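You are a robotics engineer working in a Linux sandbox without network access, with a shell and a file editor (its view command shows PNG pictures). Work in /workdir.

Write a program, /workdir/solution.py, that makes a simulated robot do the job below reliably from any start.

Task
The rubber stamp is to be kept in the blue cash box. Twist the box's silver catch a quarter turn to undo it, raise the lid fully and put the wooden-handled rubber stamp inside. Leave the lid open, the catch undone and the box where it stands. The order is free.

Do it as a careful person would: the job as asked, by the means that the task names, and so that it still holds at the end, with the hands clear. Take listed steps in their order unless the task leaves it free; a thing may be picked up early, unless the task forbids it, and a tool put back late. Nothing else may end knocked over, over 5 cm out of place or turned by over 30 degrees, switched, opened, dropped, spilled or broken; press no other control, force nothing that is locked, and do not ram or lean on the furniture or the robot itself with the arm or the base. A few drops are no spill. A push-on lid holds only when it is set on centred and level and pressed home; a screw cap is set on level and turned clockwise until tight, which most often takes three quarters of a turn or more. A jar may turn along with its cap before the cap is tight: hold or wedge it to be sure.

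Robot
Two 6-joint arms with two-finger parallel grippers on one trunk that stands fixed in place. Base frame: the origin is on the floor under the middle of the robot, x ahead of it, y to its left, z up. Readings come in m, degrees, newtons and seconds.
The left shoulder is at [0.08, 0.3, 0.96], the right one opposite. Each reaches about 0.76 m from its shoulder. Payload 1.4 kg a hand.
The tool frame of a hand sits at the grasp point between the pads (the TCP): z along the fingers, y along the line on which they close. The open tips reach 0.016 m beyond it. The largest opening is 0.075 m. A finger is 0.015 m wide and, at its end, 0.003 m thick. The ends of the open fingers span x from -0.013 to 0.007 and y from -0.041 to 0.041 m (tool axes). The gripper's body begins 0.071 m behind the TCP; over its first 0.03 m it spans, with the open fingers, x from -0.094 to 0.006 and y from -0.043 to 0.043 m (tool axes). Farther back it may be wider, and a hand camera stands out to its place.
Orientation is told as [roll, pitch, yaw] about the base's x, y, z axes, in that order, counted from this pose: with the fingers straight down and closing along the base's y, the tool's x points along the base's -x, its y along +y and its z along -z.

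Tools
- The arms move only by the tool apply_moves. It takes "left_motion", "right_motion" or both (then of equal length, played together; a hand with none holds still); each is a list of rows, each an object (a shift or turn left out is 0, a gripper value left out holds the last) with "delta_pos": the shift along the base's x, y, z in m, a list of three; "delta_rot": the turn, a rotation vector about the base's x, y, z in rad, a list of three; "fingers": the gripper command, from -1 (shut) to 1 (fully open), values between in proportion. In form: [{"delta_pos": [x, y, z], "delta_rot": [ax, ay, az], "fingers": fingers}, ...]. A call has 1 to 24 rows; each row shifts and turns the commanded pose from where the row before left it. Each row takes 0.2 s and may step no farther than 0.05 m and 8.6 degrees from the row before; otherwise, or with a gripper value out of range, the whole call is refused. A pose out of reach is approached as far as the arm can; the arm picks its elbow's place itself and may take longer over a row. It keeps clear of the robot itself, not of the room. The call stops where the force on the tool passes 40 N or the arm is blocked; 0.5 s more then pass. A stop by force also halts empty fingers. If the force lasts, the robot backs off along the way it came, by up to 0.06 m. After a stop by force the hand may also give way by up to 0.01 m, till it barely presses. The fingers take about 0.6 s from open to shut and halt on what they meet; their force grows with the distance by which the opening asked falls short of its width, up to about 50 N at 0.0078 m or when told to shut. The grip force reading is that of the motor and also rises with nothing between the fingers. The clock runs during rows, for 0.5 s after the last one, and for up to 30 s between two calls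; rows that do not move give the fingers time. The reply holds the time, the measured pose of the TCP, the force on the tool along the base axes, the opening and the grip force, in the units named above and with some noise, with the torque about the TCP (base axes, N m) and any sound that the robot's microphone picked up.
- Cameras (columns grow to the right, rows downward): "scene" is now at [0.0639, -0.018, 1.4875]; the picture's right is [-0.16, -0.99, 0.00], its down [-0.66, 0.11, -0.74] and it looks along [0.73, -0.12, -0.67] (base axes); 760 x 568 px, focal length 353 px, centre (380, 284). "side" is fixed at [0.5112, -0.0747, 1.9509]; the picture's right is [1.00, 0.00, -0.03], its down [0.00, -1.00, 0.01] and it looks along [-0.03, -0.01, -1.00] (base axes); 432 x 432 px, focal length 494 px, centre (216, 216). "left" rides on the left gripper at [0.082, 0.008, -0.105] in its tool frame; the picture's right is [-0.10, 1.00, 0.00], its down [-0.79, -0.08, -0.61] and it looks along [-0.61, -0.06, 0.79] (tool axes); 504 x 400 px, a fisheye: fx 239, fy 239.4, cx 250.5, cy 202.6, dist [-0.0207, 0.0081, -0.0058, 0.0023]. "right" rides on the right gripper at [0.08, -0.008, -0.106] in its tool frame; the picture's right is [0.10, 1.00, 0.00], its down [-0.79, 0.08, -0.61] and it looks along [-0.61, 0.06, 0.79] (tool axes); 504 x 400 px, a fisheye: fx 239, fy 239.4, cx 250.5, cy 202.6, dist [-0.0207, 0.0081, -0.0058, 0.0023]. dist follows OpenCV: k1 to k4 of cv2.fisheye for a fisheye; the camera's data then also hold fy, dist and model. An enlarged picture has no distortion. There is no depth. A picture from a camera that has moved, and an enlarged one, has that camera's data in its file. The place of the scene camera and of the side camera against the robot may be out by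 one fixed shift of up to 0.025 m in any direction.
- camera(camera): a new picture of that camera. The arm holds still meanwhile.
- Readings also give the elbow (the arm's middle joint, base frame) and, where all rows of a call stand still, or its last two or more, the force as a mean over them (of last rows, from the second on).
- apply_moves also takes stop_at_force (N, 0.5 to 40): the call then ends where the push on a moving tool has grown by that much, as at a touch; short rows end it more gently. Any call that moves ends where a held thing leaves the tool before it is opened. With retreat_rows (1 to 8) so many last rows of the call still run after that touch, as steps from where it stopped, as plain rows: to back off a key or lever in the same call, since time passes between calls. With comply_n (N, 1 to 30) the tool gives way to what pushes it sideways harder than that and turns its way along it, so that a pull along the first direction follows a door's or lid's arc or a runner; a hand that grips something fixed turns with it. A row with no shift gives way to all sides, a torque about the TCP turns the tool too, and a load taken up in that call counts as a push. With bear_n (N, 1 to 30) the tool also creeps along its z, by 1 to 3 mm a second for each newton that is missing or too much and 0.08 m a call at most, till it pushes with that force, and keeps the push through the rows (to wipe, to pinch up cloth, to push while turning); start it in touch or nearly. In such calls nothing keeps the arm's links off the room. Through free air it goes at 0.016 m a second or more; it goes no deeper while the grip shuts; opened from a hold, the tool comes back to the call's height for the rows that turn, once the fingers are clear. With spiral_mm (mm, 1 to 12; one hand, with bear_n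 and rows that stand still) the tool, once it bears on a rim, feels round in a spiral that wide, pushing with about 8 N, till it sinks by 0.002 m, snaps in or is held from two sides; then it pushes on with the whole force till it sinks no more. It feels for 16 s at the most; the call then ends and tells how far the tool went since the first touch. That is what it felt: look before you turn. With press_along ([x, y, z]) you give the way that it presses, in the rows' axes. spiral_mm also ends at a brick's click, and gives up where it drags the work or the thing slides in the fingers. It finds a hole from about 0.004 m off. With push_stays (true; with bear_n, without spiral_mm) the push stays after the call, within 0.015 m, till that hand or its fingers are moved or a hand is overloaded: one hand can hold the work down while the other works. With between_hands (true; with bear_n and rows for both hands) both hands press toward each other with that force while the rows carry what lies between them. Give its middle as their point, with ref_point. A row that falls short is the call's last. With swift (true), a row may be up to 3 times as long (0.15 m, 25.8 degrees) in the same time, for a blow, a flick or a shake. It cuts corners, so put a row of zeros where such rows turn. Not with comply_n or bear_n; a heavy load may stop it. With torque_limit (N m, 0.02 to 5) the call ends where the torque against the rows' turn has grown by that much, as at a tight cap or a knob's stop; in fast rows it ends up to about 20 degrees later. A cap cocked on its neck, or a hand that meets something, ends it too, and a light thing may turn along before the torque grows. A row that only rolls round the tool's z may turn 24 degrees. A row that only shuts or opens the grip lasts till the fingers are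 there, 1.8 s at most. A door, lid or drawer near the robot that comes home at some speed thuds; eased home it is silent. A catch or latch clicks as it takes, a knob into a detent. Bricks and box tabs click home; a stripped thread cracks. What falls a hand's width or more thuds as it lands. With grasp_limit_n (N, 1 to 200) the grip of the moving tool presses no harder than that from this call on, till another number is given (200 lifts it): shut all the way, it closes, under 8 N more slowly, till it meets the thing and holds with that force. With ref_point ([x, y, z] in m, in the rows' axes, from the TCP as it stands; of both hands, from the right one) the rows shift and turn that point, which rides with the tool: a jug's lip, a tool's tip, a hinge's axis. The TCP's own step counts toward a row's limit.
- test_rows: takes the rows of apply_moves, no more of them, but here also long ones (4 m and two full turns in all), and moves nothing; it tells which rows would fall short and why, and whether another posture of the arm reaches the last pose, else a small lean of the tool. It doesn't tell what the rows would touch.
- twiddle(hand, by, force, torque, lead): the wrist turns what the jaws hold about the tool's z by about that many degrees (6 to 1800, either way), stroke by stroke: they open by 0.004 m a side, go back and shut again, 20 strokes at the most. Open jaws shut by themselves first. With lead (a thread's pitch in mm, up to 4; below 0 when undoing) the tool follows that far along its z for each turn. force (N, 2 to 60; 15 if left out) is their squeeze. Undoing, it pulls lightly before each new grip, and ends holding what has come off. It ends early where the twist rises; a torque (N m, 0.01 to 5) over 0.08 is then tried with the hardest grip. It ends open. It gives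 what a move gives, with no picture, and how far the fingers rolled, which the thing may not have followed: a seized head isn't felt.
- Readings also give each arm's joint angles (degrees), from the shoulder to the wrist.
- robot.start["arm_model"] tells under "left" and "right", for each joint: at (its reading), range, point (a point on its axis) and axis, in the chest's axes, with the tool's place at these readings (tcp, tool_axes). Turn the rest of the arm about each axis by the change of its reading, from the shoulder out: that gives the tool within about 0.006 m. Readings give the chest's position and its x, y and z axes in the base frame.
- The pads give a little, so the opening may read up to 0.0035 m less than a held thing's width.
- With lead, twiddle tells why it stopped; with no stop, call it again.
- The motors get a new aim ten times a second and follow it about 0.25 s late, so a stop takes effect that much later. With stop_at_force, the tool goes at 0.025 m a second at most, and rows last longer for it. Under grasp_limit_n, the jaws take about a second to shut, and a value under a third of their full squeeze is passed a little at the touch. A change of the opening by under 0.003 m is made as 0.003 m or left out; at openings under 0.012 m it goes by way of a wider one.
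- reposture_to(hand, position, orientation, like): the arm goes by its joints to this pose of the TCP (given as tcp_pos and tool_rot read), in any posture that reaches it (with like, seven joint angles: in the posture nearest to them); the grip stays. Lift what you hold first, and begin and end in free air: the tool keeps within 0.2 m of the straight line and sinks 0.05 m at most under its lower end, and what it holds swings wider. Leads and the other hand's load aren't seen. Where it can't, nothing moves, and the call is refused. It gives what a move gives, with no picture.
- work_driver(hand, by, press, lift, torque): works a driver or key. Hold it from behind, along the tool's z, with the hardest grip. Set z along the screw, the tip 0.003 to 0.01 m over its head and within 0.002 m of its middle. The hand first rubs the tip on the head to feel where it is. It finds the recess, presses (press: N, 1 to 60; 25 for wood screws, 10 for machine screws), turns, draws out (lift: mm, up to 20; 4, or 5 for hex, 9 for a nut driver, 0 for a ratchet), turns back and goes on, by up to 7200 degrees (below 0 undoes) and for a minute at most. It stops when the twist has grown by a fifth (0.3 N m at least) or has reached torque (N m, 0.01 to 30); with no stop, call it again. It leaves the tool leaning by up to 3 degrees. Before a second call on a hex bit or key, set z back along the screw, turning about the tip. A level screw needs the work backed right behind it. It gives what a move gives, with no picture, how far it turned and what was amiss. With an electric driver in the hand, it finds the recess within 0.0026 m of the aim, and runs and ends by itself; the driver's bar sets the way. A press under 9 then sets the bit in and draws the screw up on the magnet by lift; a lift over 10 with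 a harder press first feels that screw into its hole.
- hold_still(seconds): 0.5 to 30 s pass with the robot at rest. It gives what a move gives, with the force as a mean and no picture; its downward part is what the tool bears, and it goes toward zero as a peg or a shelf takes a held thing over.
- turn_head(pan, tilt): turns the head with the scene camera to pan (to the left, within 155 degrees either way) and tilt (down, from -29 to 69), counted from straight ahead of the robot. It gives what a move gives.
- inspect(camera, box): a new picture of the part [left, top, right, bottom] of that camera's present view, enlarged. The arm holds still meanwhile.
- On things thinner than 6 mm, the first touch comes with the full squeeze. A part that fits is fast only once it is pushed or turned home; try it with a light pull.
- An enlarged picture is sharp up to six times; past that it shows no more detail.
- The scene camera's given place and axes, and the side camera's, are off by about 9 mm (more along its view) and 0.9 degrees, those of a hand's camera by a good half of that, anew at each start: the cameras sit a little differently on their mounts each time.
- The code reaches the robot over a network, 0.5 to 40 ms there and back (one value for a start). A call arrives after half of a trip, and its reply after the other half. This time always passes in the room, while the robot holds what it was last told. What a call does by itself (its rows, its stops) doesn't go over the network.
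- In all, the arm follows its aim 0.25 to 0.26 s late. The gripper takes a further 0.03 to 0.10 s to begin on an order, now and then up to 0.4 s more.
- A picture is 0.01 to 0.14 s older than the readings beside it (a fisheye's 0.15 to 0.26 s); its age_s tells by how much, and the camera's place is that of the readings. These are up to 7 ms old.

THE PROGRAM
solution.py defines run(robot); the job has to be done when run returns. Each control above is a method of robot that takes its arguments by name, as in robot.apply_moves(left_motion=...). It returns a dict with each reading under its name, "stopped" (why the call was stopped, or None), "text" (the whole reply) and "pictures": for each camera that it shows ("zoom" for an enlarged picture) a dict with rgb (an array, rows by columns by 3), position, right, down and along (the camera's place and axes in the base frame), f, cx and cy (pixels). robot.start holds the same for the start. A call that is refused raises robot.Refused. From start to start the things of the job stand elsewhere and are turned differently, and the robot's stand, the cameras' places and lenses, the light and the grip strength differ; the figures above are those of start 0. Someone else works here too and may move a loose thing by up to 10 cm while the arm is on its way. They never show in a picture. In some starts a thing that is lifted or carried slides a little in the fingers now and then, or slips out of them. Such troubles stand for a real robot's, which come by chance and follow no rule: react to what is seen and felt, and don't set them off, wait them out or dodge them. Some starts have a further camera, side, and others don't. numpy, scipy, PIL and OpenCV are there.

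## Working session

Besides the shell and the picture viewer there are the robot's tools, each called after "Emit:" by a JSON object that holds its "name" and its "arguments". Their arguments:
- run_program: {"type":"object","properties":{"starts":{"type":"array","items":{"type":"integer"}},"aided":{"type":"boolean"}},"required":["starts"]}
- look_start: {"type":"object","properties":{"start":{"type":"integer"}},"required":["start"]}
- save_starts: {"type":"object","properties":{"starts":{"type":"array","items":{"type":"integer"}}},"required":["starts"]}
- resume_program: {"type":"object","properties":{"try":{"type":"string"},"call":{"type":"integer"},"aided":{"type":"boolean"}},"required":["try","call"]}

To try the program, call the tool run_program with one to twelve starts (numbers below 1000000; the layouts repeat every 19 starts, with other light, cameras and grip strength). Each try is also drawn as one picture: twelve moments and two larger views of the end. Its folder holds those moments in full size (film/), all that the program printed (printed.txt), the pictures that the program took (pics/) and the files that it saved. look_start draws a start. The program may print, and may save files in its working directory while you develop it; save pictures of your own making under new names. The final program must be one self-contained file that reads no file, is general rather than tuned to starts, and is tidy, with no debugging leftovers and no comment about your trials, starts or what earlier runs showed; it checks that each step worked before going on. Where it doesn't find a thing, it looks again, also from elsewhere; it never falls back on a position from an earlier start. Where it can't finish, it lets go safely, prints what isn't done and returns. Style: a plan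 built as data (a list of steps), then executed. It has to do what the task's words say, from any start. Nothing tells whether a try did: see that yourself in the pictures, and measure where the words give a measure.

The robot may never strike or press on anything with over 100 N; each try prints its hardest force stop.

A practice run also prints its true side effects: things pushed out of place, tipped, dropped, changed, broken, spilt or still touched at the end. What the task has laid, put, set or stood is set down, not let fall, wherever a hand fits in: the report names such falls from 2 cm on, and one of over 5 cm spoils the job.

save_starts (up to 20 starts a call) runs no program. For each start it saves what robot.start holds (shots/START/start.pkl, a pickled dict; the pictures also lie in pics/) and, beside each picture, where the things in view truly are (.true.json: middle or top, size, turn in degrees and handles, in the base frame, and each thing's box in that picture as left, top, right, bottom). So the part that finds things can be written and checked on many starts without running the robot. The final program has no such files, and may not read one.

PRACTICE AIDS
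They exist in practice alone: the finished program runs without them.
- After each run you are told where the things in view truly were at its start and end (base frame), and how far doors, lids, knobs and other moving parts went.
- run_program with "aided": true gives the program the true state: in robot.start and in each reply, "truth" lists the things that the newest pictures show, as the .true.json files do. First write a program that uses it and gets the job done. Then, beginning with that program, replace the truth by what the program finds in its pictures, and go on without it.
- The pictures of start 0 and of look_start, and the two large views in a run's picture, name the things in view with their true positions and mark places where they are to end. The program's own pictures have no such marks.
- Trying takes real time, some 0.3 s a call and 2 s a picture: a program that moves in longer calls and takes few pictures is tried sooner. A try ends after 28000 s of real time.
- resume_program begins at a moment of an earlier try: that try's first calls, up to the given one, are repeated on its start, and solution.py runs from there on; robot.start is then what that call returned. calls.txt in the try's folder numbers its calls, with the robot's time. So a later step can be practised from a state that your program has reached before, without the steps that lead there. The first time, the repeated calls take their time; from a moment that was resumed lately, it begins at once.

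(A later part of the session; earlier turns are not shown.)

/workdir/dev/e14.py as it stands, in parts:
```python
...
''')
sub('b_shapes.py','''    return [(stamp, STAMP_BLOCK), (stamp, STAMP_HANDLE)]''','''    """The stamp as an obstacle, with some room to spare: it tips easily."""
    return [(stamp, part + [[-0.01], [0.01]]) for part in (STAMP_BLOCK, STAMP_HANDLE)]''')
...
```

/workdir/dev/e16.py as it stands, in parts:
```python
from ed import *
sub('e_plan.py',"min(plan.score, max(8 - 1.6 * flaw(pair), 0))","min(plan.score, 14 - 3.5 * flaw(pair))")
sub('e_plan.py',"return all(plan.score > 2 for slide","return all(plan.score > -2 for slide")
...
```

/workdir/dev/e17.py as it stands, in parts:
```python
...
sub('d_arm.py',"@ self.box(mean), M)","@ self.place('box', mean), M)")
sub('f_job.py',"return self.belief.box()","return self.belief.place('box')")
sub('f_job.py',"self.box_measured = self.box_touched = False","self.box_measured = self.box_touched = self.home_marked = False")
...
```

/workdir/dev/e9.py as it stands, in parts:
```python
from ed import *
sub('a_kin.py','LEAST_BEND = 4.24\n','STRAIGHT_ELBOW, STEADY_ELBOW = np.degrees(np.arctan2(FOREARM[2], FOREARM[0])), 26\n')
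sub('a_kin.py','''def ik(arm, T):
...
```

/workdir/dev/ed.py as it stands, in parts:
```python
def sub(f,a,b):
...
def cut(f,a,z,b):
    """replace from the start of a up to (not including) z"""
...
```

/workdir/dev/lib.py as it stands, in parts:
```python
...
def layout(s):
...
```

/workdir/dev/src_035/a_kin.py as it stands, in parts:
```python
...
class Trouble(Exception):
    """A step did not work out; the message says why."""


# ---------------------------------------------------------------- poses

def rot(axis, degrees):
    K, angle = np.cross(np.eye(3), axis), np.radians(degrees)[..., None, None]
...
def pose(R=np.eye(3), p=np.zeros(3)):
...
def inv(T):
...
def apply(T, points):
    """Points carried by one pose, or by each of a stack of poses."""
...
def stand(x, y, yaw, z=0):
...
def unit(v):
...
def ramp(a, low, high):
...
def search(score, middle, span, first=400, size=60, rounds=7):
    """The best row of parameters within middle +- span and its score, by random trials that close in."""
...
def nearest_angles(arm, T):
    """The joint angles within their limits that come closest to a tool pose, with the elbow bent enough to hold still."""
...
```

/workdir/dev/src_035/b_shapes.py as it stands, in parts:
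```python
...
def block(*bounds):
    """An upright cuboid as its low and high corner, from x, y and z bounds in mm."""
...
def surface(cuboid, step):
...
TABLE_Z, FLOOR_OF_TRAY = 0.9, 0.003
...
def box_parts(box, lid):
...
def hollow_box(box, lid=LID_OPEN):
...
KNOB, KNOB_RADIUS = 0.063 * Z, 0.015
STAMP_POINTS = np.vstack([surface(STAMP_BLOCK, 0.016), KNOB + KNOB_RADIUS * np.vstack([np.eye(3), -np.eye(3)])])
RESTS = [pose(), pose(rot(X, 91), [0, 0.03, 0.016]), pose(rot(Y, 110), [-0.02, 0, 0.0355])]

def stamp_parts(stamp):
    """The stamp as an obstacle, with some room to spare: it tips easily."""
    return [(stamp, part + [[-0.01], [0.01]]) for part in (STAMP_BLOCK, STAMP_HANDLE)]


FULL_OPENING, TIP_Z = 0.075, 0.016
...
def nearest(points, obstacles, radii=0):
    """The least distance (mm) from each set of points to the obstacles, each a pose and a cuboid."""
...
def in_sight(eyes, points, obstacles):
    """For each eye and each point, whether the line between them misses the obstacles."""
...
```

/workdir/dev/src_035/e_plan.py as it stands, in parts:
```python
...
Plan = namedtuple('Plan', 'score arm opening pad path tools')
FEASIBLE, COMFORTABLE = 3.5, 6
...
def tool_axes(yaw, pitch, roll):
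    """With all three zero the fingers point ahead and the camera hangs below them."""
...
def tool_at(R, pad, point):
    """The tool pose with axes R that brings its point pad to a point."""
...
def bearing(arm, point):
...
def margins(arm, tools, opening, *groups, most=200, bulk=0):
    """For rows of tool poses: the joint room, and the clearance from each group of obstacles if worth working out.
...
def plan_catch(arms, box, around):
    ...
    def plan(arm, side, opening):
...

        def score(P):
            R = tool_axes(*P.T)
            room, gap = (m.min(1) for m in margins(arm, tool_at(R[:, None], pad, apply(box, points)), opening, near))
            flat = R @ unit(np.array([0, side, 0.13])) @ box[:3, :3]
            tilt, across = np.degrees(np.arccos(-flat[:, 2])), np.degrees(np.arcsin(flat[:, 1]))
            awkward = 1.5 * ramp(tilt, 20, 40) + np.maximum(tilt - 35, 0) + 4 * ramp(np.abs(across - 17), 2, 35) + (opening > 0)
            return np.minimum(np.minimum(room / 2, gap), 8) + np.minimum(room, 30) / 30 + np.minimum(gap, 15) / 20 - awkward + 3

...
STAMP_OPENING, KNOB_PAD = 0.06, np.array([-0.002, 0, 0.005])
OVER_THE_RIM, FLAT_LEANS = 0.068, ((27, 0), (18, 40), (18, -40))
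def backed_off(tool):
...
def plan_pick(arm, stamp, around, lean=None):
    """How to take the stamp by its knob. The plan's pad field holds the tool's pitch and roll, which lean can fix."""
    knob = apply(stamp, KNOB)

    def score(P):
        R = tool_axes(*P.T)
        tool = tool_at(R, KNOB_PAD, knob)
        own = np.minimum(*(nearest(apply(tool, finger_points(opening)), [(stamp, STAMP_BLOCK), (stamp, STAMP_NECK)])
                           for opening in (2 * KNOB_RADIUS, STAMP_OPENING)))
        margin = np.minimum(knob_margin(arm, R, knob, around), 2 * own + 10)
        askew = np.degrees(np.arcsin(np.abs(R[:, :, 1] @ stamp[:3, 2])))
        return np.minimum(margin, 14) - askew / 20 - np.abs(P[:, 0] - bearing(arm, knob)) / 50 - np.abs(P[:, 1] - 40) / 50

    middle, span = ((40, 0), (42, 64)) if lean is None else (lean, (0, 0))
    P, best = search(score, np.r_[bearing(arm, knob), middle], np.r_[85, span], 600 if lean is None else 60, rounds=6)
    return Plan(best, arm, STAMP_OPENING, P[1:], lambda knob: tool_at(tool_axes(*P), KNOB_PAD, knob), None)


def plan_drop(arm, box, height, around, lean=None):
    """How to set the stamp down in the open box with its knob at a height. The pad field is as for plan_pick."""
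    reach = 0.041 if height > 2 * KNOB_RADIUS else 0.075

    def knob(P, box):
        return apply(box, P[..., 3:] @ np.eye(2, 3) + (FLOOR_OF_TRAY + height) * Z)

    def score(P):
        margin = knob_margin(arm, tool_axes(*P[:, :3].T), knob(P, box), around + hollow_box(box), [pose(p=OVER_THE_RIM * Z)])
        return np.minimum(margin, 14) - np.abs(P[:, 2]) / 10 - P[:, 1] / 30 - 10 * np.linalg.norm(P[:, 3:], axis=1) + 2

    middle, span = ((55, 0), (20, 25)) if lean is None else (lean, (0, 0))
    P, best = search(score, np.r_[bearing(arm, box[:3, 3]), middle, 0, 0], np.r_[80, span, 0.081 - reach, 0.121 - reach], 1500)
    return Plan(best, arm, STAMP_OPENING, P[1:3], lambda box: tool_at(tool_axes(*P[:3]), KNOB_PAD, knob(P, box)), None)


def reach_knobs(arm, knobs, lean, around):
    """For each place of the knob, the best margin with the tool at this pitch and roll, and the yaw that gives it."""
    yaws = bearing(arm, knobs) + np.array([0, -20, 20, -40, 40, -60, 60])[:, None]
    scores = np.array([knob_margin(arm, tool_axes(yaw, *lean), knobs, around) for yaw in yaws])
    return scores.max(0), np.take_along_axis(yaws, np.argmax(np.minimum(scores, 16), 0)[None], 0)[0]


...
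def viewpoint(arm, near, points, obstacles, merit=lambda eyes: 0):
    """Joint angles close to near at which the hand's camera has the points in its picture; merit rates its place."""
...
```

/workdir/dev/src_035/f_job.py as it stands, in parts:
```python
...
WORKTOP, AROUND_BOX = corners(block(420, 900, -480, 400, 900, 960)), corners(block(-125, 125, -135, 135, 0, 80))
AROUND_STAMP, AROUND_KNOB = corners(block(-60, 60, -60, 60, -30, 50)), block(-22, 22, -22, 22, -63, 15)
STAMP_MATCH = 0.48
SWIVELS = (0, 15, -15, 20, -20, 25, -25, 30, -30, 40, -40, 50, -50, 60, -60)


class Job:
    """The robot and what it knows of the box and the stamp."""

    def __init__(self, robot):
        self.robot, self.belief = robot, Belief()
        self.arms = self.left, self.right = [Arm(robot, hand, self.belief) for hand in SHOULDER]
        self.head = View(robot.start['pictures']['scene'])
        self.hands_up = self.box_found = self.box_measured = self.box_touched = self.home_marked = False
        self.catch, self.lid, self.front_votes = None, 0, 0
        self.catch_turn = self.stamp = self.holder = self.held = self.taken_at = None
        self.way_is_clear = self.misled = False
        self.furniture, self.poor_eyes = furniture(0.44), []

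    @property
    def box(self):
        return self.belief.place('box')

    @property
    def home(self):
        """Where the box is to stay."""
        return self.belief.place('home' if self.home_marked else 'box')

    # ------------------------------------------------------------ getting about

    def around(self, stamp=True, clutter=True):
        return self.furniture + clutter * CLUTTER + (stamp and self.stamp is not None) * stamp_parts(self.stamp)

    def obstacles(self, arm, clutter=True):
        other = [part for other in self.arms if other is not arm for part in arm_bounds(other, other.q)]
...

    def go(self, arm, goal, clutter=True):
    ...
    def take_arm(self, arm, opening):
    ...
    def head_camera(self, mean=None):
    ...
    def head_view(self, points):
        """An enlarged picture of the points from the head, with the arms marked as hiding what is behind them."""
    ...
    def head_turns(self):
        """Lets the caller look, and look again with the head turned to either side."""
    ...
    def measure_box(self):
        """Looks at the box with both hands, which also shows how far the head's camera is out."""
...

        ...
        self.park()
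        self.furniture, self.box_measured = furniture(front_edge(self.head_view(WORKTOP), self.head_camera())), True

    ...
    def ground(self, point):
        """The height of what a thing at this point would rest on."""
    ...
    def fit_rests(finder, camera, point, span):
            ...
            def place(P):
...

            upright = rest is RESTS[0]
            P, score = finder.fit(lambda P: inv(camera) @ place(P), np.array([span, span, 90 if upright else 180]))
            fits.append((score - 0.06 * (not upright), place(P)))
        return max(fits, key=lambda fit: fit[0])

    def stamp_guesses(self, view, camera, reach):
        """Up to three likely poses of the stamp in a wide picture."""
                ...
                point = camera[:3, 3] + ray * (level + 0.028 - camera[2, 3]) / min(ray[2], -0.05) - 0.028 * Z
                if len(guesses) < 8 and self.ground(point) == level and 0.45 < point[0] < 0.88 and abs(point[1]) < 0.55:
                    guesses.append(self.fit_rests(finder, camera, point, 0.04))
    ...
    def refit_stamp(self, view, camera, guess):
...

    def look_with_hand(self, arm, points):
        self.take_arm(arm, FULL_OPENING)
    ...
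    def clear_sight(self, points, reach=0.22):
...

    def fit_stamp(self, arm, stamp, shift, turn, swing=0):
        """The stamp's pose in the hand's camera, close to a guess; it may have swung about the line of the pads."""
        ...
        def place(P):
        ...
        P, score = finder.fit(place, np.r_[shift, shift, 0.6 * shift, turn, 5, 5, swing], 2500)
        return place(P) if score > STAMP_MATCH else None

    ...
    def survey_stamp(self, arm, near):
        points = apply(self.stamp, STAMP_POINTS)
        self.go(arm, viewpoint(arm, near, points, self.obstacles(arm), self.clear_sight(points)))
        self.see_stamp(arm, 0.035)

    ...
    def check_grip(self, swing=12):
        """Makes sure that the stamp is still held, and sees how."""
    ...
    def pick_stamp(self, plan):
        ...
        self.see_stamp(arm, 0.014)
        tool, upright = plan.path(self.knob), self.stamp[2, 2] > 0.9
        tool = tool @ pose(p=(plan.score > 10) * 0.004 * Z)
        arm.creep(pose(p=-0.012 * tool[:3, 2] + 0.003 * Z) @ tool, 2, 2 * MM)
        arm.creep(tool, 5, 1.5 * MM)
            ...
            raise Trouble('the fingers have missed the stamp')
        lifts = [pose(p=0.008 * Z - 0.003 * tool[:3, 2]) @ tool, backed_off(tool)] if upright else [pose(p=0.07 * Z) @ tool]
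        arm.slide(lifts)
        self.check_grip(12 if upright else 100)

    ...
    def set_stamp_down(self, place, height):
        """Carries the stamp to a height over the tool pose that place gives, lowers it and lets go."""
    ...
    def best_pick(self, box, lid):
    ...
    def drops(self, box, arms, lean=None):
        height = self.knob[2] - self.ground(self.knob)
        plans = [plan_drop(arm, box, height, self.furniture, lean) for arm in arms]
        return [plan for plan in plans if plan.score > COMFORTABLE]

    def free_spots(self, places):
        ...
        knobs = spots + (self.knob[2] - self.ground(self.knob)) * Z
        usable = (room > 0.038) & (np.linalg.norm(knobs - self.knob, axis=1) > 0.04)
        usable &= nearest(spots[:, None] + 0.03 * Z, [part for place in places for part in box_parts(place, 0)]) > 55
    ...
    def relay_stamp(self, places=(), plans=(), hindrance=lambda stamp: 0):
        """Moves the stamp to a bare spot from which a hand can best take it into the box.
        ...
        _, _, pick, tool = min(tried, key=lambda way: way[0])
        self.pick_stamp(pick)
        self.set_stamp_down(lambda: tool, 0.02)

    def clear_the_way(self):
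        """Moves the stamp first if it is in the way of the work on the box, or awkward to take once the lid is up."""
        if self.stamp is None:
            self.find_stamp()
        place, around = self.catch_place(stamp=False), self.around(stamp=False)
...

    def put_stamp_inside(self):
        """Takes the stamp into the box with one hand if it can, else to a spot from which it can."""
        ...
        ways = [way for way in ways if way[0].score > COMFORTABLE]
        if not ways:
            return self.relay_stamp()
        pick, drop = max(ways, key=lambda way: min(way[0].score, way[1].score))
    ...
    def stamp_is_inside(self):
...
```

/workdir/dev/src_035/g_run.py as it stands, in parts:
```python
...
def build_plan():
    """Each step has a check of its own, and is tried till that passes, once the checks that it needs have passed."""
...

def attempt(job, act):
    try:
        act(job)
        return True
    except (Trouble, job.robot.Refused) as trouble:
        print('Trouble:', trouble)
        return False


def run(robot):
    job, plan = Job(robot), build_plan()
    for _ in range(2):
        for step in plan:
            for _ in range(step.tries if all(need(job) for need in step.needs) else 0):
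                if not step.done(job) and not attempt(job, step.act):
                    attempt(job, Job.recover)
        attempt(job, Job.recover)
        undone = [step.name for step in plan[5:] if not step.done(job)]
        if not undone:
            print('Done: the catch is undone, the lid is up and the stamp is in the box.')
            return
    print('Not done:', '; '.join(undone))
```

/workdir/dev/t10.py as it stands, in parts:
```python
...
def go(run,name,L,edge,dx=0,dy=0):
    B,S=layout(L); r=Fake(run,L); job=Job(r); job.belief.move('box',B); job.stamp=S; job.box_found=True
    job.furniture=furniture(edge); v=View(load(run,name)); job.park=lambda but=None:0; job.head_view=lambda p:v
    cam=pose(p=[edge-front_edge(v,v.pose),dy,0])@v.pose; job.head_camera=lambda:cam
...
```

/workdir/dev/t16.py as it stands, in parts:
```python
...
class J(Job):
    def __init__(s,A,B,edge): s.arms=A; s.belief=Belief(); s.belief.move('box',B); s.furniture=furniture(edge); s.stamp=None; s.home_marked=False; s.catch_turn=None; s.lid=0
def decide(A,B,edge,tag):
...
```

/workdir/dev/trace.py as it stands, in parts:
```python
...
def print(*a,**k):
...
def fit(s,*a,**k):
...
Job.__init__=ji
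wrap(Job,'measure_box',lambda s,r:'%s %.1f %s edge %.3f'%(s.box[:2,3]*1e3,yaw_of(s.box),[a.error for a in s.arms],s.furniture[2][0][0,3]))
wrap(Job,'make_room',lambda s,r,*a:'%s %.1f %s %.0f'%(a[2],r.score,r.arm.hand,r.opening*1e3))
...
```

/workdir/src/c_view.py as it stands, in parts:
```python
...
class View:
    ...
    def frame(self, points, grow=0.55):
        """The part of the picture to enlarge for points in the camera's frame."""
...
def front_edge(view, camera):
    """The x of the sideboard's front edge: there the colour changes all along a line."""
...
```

View /workdir/view/a.png

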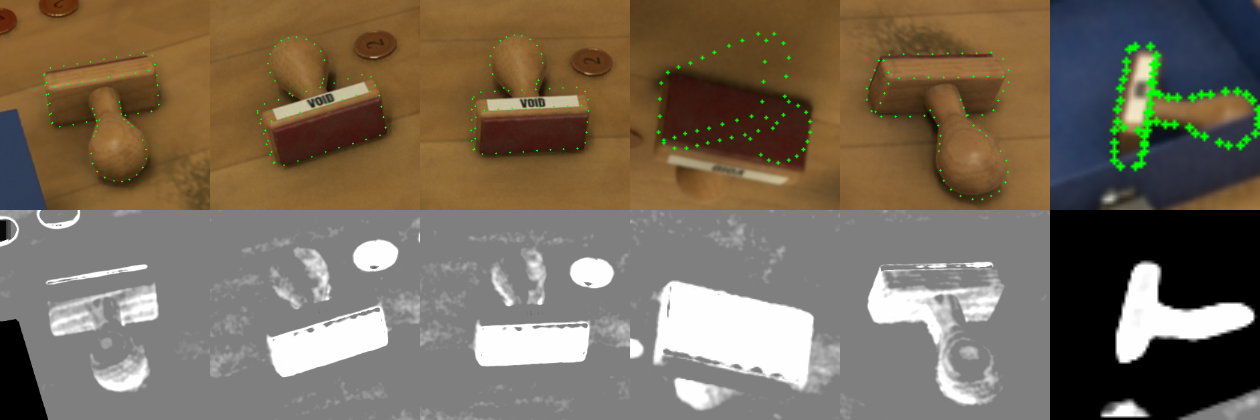

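```bash
cd /workdir/dev; cat > e20.py <<'E'
from ed import *
sub('a_kin.py','''    """A step did not work out; the message says why."""
''','''    """A step did not work out; the message says why."""


class Hopeless(Trouble):
    """A step did not work out, and trying it again at once would not help."""
''')
sub('b_shapes.py','''def stamp_parts(stamp):''','''def upright(stamp):
    return stamp[2, 2] > 0.9


def stamp_parts(stamp):''')
# planning
sub('e_plan.py','''    knob = apply(stamp, KNOB)

    def score(P):
        R = tool_axes(*P.T)''','''    above = (not upright(stamp)) * 0.005 * Z
    knob = apply(stamp, KNOB) + above

    def score(P):
        R = tool_axes(*P.T)''')
sub('e_plan.py',"lambda knob: tool_at(tool_axes(*P), KNOB_PAD, knob), None)","lambda knob: tool_at(tool_axes(*P), KNOB_PAD, knob + above), None)")
cut('e_plan.py',"def plan_drop(arm, box, height","    def score(P):\n        margin = knob_margin",'''def plan_drop(arm, box, around, lean=None):
    """How to stand the upright stamp in the open box. The pad field is as for plan_pick."""
    def knob(P, box):
        return apply(box, P[..., 3:] @ np.eye(2, 3) + FLOOR_OF_TRAY * Z + KNOB)

''')
sub('e_plan.py',"0.081 - reach, 0.121 - reach]","0.04, 0.08]")
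sub('e_plan.py','''def reach_knobs(''','''def plan_lay(arm, box, held, around):
    """How to lay the stamp into the open box, as upright as may be, if it was picked up lying and has this pose in the hand."""
    points = apply(held, STAMP_POINTS)

    def path(P, box):
        R = tool_axes(P[..., 0], P[..., 1], P[..., 2])
        turned = apply(pose(R), points)
        foot = turned.mean(-2) * [1, 1, 0] + turned.min(-2) * Z
        return pose(R, apply(box, P[..., 3:] @ np.eye(2, 3) + FLOOR_OF_TRAY * Z) - foot)

    def score(P):
        tool = path(P, box)
        tools = np.stack([tool, backed_off(tool), pose(p=OVER_THE_RIM * Z) @ tool], 1)
        margin = np.minimum(*margins(arm, tools, STAMP_OPENING, around + hollow_box(box), most=400)).min(1)
        margin = np.minimum(margin, nearest(apply(tool, points), hollow_box(box)) - 5)
        return np.minimum(margin, 12) + 3 * (tool @ held)[:, 2, 2]

    P, best = search(score, [bearing(arm, box[:3, 3]), 50, 0, 0, 0], [85, 35, 90, 0.045, 0.085], 3000, 100)
    return Plan(best, arm, STAMP_OPENING, P[1:3], lambda box: path(P, box), None)


def reach_knobs(''')
# job
sub('f_job.py',"STAMP_MATCH = 0.48\n","")
sub('f_job.py','''class Job:''','''def matches(score, stamp):
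    """Whether a fit is good enough; the outline of a lying stamp is blurred by its shadow."""
    return score > (0.48 if upright(stamp) else 0.37)


class Job:''')
sub('f_job.py','''            upright = rest is RESTS[0]
            P, score = finder.fit(lambda P: inv(camera) @ place(P), np.array([span, span, 90 if upright else 180]))
            fits.append((score - 0.06 * (not upright), place(P)))
''','''            P, score = finder.fit(lambda P: inv(camera) @ place(P), np.array([span, span, 90 if upright(rest) else 180]))
            fits.append((score - 0.06 * (not upright(rest)), place(P)))
''')
sub('f_job.py',"and 0.45 < point[0] < 0.88 and","and 0 < point[0] - self.edge < 0.42 and")
sub('f_job.py',"self.furniture, self.poor_eyes = furniture(0.44), []","self.edge, self.poor_eyes = 0.44, []")
sub('f_job.py','''    # ------------------------------------------------------------ getting about
''','''    @property
    def furniture(self):
        return furniture(self.edge)

    # ------------------------------------------------------------ getting about
''')
sub('f_job.py',"self.furniture, self.box_measured = furniture(front_edge(self.head_view(WORKTOP), self.head_camera())), True","self.edge, self.box_measured = front_edge(self.head_view(WORKTOP), self.head_camera()), True")
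cut('f_job.py',"    def look_with_hand(self","    def fit_stamp(self",'''    def look_at(self, arm, near, points, from_above):
        """Takes the hand's camera to a place close to the joint angles near, from which the box does not hide the points."""
        walls = hollow_box(self.box, self.lid)

        def merit(eyes):
            sights = eyes - points.mean(0)
            steep = from_above * ramp(unit(sights)[:, 2], 0.2, 0.75)
            return 2 * in_sight(eyes, points, walls).mean(1) - 4 * np.abs(np.linalg.norm(sights, axis=1) - 0.22) + 1.5 * steep

        self.go(arm, viewpoint(arm, near, points, self.obstacles(arm), merit))

    def look_with_hand(self, arm, points, from_above=True):
        self.take_arm(arm, FULL_OPENING)
        middle = points.mean(0)
        near = nearest_angles(arm, pose(tool_axes(bearing(arm, middle), 30, 0), middle + [-0.1, 0, 0.15]))
        self.look_at(arm, near, points, from_above)

    def confirm_stamp(self, guess):
        """Takes a close look with a hand at where the stamp seems to be."""
        middle = apply(guess, 0.03 * Z)
        arm = self.left if middle[1] > self.box[1, 3] else self.right
        self.look_with_hand(arm, apply(guess, STAMP_POINTS), not upright(guess))
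        camera = arm.camera()
        view = arm.view(arm.lens.frame(apply(inv(camera), middle + AROUND_STAMP), 0.7))
        score, stamp = self.refit_stamp(view, camera, guess)
        self.stamp = stamp if matches(score, stamp) else None
        return self.stamp is not None

    def find_stamp(self):
        """Looks from the head, and then with each hand into the box and around it."""
        self.stamp = None
        for _ in self.head_turns():
            fits = []
            for guess in self.stamp_guesses(self.head_view(WORKTOP), self.head_camera(), 0.8):
                score, stamp = self.refit_stamp(self.head_view(apply(guess, 0.03 * Z) + AROUND_STAMP), self.head_camera(), guess)
                if matches(score, stamp) and upright(stamp) and not self.misled:
                    self.stamp = stamp
                    return
                fits.append((score, stamp))
            if any(self.confirm_stamp(stamp) for score, stamp in sorted(fits, key=lambda fit: -fit[0])[:2] if score > 0.3):
                return
        floor = surface(block(-50, 50, -90, 90, 30, 31), 0.05)
        for shift, arm in itertools.product((0 * X, 0.19 * X, -0.2 * Y, 0.2 * Y), (self.right, self.left)):
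            points = apply(self.box, floor) + shift
            self.look_with_hand(arm, points)
            view, camera = arm.view(), arm.camera()
            guesses = self.stamp_guesses(view, camera, np.linalg.norm(points.mean(0) - camera[:3, 3]))
            if any(map(self.confirm_stamp, guesses[:2])):
                return
        raise Hopeless('the stamp is not to be seen')

''')
sub('f_job.py',"return place(P) if score > STAMP_MATCH else None","return place(P) if matches(score, stamp) else None")
sub('f_job.py','''        points = apply(self.stamp, STAMP_POINTS)
        self.go(arm, viewpoint(arm, near, points, self.obstacles(arm), self.clear_sight(points)))
''','''        self.look_at(arm, near, apply(self.stamp, STAMP_POINTS), not upright(self.stamp))
''')
sub('f_job.py','''        tool, upright = plan.path(self.knob), self.stamp[2, 2] > 0.9
        tool = tool @ pose(p=(plan.score > 10) * 0.004 * Z)
''','''        tool, standing = plan.path(self.knob) @ pose(p=(plan.score > 10) * 0.004 * Z), upright(self.stamp)
''')
sub('f_job.py',"backed_off(tool)] if upright else [pose(p=0.07 * Z) @ tool]","backed_off(tool)] if standing else [pose(p=0.07 * Z) @ tool]")
sub('f_job.py',"self.check_grip(12 if upright else 100)","self.check_grip(12 if standing else 100)")
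cut('f_job.py',"        height = self.knob[2] - self.ground(self.knob)\n        plans","        return [plan for plan in plans if","        plans = [plan_drop(arm, box, self.furniture, lean) for arm in arms]\n")
sub('f_job.py',"usable = (room > 0.038) &","usable = (room > (0.038 if upright(self.stamp) else 0.07)) &")
cut('f_job.py',"    def put_stamp_inside(self):","        if not ways:\n            return self.relay_stamp()",'''    def ways_into_box(self):
        """Pairs of plans by which one hand takes the stamp and sets it down in the box."""
        around = self.furniture + box_parts(self.box, self.lid)
        if not upright(self.stamp):
            picks = [plan_pick(arm, self.stamp, around) for arm in self.arms]
            ways = [(pick, plan_lay(pick.arm, self.box, inv(pick.path(self.knob)) @ self.stamp, self.furniture)) for pick in picks]
            return [way for way in ways if min(plan.score for plan in way) > 1]
        pick = self.best_pick(self.box, self.lid)
        ways = [(plan_pick(drop.arm, self.stamp, around, drop.pad), drop) for drop in self.drops(self.box, self.arms)]
        ways += [(pick, drop) for drop in self.drops(self.box, [pick.arm], pick.pad) if abs(pick.pad[1]) < 30]
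        return [way for way in ways if way[0].score > COMFORTABLE]

    def put_stamp_inside(self):
        """Takes the stamp into the box with one hand if it can, else to a spot from which it can."""
        if self.stamp is None:
            self.find_stamp()
        if self.stamp_is_inside():
            return
        ways, standing = self.ways_into_box(), upright(self.stamp)
''')
sub('f_job.py','''        self.pick_stamp(pick)
        self.set_stamp_down(lambda: drop.path(self.box), OVER_THE_RIM)
''','''        self.pick_stamp(pick)
        if not standing:
            drop = plan_lay(arm, self.box, self.held, self.furniture)
            if drop.score < 0:
                raise Trouble('the stamp does not go into the box as it is held')
        self.set_stamp_down(lambda: drop.path(self.box), OVER_THE_RIM)
''')
cut('g_run.py',"def attempt(job, act):","        undone =",'''def attempt(job, act):
    """Returns the trouble that an act has run into, if any."""
    try:
        act(job)
    except (Trouble, job.robot.Refused) as trouble:
        print('Trouble:', trouble)
        return trouble


def carry_out(job, step):
    for _ in range(step.tries):
        if step.done(job) or not all(need(job) for need in step.needs):
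            return
        trouble = attempt(job, step.act)
        if trouble is not None:
            attempt(job, Job.recover)
        if isinstance(trouble, Hopeless):
            return


def run(robot):
    job, plan = Job(robot), build_plan()
    for _ in range(2):
        for step in plan:
            carry_out(job, step)
        attempt(job, Job.recover)
''')
E
python3 e20.py; grep -n "STAMP_MATCH\|clear_sight\|\.furniture *=" ../src/*.py; sed -i "s/s.furniture=furniture(edge)/s.edge=edge/; s/job.furniture=furniture(edge)/job.edge=edge/" t16.py t10.py; sed -i "s/s.furniture\[2\]\[0\]\[0,3\]/s.edge/" trace.py
cat > t18.py <<'E'
from t16 import *
rng=np.random.default_rng(int(sys.argv[1]))
for k in range(14):
    L=int(rng.integers(19)); B,S=layout(L); j=J(ARMS,B,{12:.42,10:.52}.get(L,.47)); j.lid=105; j.left,j.right=ARMS
    for _ in range(50):
        j.stamp=stand(rng.uniform(j.edge+.05,.76),rng.uniform(-.38,0.1),rng.uniform(0,360),.9)@RESTS[1 if k%5 else 2]
        if nearest(apply(j.stamp,STAMP_POINTS),box_parts(B,105))>15: break
    t=time.time(); ar=j.furniture+box_parts(B,105); out=[]
    for a in ARMS:
        p=plan_pick(a,j.stamp,ar)
        if p.score>-5:
            h=inv(p.path(j.knob))@j.stamp; d=plan_lay(a,B,h,j.furniture); out.append('%s pick %.1f %s lay %.1f %s up %.2f'%(a.hand,p.score,p.pad.round(),d.score,d.pad.round(),(d.path(B)@h)[2,2]))
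        else: out.append('%.0f'%p.score)
    print(L,j.knob,'axis %.0f'%np.degrees(np.arctan2(j.stamp[1,2],j.stamp[0,2])),out,'%.0fs'%(time.time()-t),flush=True)
E
(OMP_NUM_THREADS=1 timeout 550 python3 t18.py 1 > /tmp/a.txt 2>&1 &  OMP_NUM_THREADS=1 timeout 550 python3 t18.py 2 > /tmp/b.txt 2>&1; wait); cat /tmp/a.txt /tmp/b.txt | cut -c1-190
```

```text
8 [ 0.79 -0.32  0.91] axis -18 ['-272', '-5'] 0s
9 [ 0.72 -0.2   0.91] axis 73 ['-145', 'right pick -2.0 [ 38. -32.] lay -6.7 [50. 30.] up -0.13'] 0s
18 [0.72 0.09 0.91] axis 171 ['left pick -1.8 [ 35. -11.] lay 5.8 [39. 28.] up 0.08', '-16'] 0s
2 [ 0.68 -0.26  0.91] axis -32 ['-152', 'right pick 5.6 [42.  0.] lay 12.6 [ 23. -42.] up 0.21'] 0s
6 [ 0.62 -0.3   0.91] axis 134 ['-137', 'right pick 5.4 [44.  0.] lay 13.5 [43. 90.] up 0.50'] 0s
18 [ 0.72 -0.33  0.91] axis -71 ['-225', 'right pick -2.7 [ 47. -63.] lay 1.8 [43. -7.] up -0.79'] 0s
6 [ 0.76 -0.15  0.91] axis 9 ['-150', 'right pick -2.7 [27. 38.] lay 10.0 [ 33. -29.] up -0.14'] 0s
3 [ 0.75 -0.25  0.91] axis -13 ['-201', 'right pick -2.9 [28. 43.] lay 13.3 [ 19. -37.] up 0.45'] 0s
13 [ 0.63 -0.35  0.91] axis 152 ['-183', 'right pick 6.0 [42. -0.] lay 4.1 [ 34. -54.] up 0.08'] 0s
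12 [ 0.63 -0.27  0.91] axis -173 ['-20', 'right pick 6.5 [42.  0.] lay 1.0 [34. 90.] up 0.41'] 0s
16 [ 0.74 -0.38  0.91] axis -63 ['-279', 'right pick -2.7 [42. 58.] lay -10.0 [ 15. -62.] up -0.01'] 0s
4 [ 0.59 -0.19  0.91] axis 24 ['left pick -2.7 [ 33. -58.] lay 14.4 [17. 27.] up 0.79', 'right pick 6.1 [42.  0.] lay -16.0 [ 15. -37.] up 0.27'] 1s
0 [ 0.64 -0.19  0.91] axis 171 ['-10', 'right pick 3.4 [41.  1.] lay 14.6 [35. 90.] up 0.88'] 0s
13 [ 0.65 -0.2   0.91] axis -138 ['-14', 'right pick 5.8 [41.  0.] lay 12.9 [27. 90.] up 0.29'] 0s
15 [ 0.51 -0.28  0.91] axis -123 ['left pick -1.7 [ 15. -11.] lay 14.3 [ 28. -90.] up 0.77', 'right pick 4.3 [75. -0.] lay 4.4 [42. -2.] up -0.80'] 1s
4 [ 0.67 -0.28  0.91] axis 66 ['-155', 'right pick 4.7 [41. -0.] lay -10.5 [ 15. -52.] up -0.10'] 0s
12 [ 0.7  -0.2   0.91] axis -23 ['-129', 'right pick 5.2 [43.  0.] lay 11.4 [ 15. -42.] up 0.50'] 0s
12 [ 0.55 -0.16  0.91] axis -129 ['left pick -3.3 [ 38. -16.] lay 12.7 [ 42. -34.] up 0.23', 'right pick 5.7 [42. -0.] lay 1.0 [26. 90.] up 0.34'] 1s
16 [ 0.71 -0.35  0.91] axis -52 ['-235', 'right pick 4.7 [42. -0.] lay -7.3 [ 15. -40.] up 0.53'] 0s
14 [ 0.69 -0.05  0.91] axis 146 ['-30', 'right pick -1.2 [39. 10.] lay 11.3 [48. 12.] up -0.22'] 0s
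11 [ 0.71 -0.1   0.91] axis -151 ['-40', 'right pick 2.7 [40. -8.] lay 12.5 [ 32. -56.] up 0.16'] 0s
9 [ 0.66 -0.3   0.91] axis -54 ['-169', 'right pick 4.1 [45.  0.] lay -2.3 [ 53. -40.] up 0.04'] 0s
9 [ 0.6  -0.31  0.91] axis -25 ['-129', 'right pick 5.5 [50.  0.] lay -7.0 [ 54. -29.] up -0.14'] 0s
0 [ 0.67 -0.36  0.91] axis -83 ['-213', 'right pick 4.0 [41.  0.] lay 13.7 [ 15. -44.] up 0.57'] 0s
16 [ 0.5  -0.16  0.91] axis 176 ['left pick 7.2 [12.  0.] lay 13.5 [44. 90.] up 0.51', 'right pick 7.5 [14. -0.] lay 1.4 [ 25. -90.] up 0.34'] 1s
15 [ 0.53 -0.27  0.91] axis -86 ['left pick -2.6 [26. 43.] lay 12.7 [ 21. -45.] up 0.22', 'right pick 4.1 [42. -0.] lay 12.4 [36. 90.] up 0.15'] 1s
11 [ 0.54 -0.39  0.91] axis -97 ['-154', 'right pick 3.9 [47. -0.] lay 13.4 [ 17. -43.] up 0.48'] 0s
15 [ 0.64 -0.26  0.91] axis -72 ['-21', 'right pick 2.0 [44.  0.] lay 14.5 [ 15. -71.] up 0.82'] 0s
```

```bash
cd /workdir; ls; ls dev src; wc -l src/*.py; diff -rq src dev/src_035
```

```text
dev
pics
runs
shots
solution.py
src
start0
view
dev:
aid.py
armfit.py
b1.py
b2.py
b3.py
b4.py
b5.py
build.sh
buildf.sh
c1.py
c2.py
c3.py
c4.py
c5.py
ca1.py
ca2.py
cal1.py
cal2.py
chk.py
col1.py
dims.py
dog.py
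e1.py
e10.py
e11.py
e12.py
e13.py
e14.py
e15.py
e16.py
e17.py
e18.py
e19.py
e2.py
e20.py
e9.py
ed.py
fault.py
fr2.py
fric.py
g1.py
g2.py
g3.py
g4.py
g5.py
g6.py
g7.py
gather.py
geo.py
good_035.py
hullview.py
hullview2.py
kin.py
lib.py
mock.py
mv.py
p1.py
p2.py
p3.py
p4.py
p5.py
p6.py
pc.py
probe_body.py
q1.py
q2.py
q3.py
q4.py
q5.py
r1.py
r2.py
reach1.py
reach2.py
res.sh
rp.py
s1.py
s2.py
src_035
st1.py
t1.py
t10.py
t11.py
t12.py
t13.py
t14.py
t15.py
t16.py
t17.py
t18.py
t2.py
t3.py
t4.py
t5.py
t6.py
t7.py
t8.py
t9.py
tr1.py
trace.py
tt.py
v.py
vis.py

src:
a_kin.py
b_shapes.py
c_view.py
d_arm.py
e_plan.py
f_job.py
g_run.py
   158 src/a_kin.py
   148 src/b_shapes.py
   375 src/c_view.py
   228 src/d_arm.py
   348 src/e_plan.py
   745 src/f_job.py
    54 src/g_run.py
  2056 total
Files src/a_kin.py and dev/src_035/a_kin.py differ
Files src/b_shapes.py and dev/src_035/b_shapes.py differ
Files src/c_view.py and dev/src_035/c_view.py differ
Files src/e_plan.py and dev/src_035/e_plan.py differ
Files src/f_job.py and dev/src_035/f_job.py differ
Files src/g_run.py and dev/src_035/g_run.py differ
```

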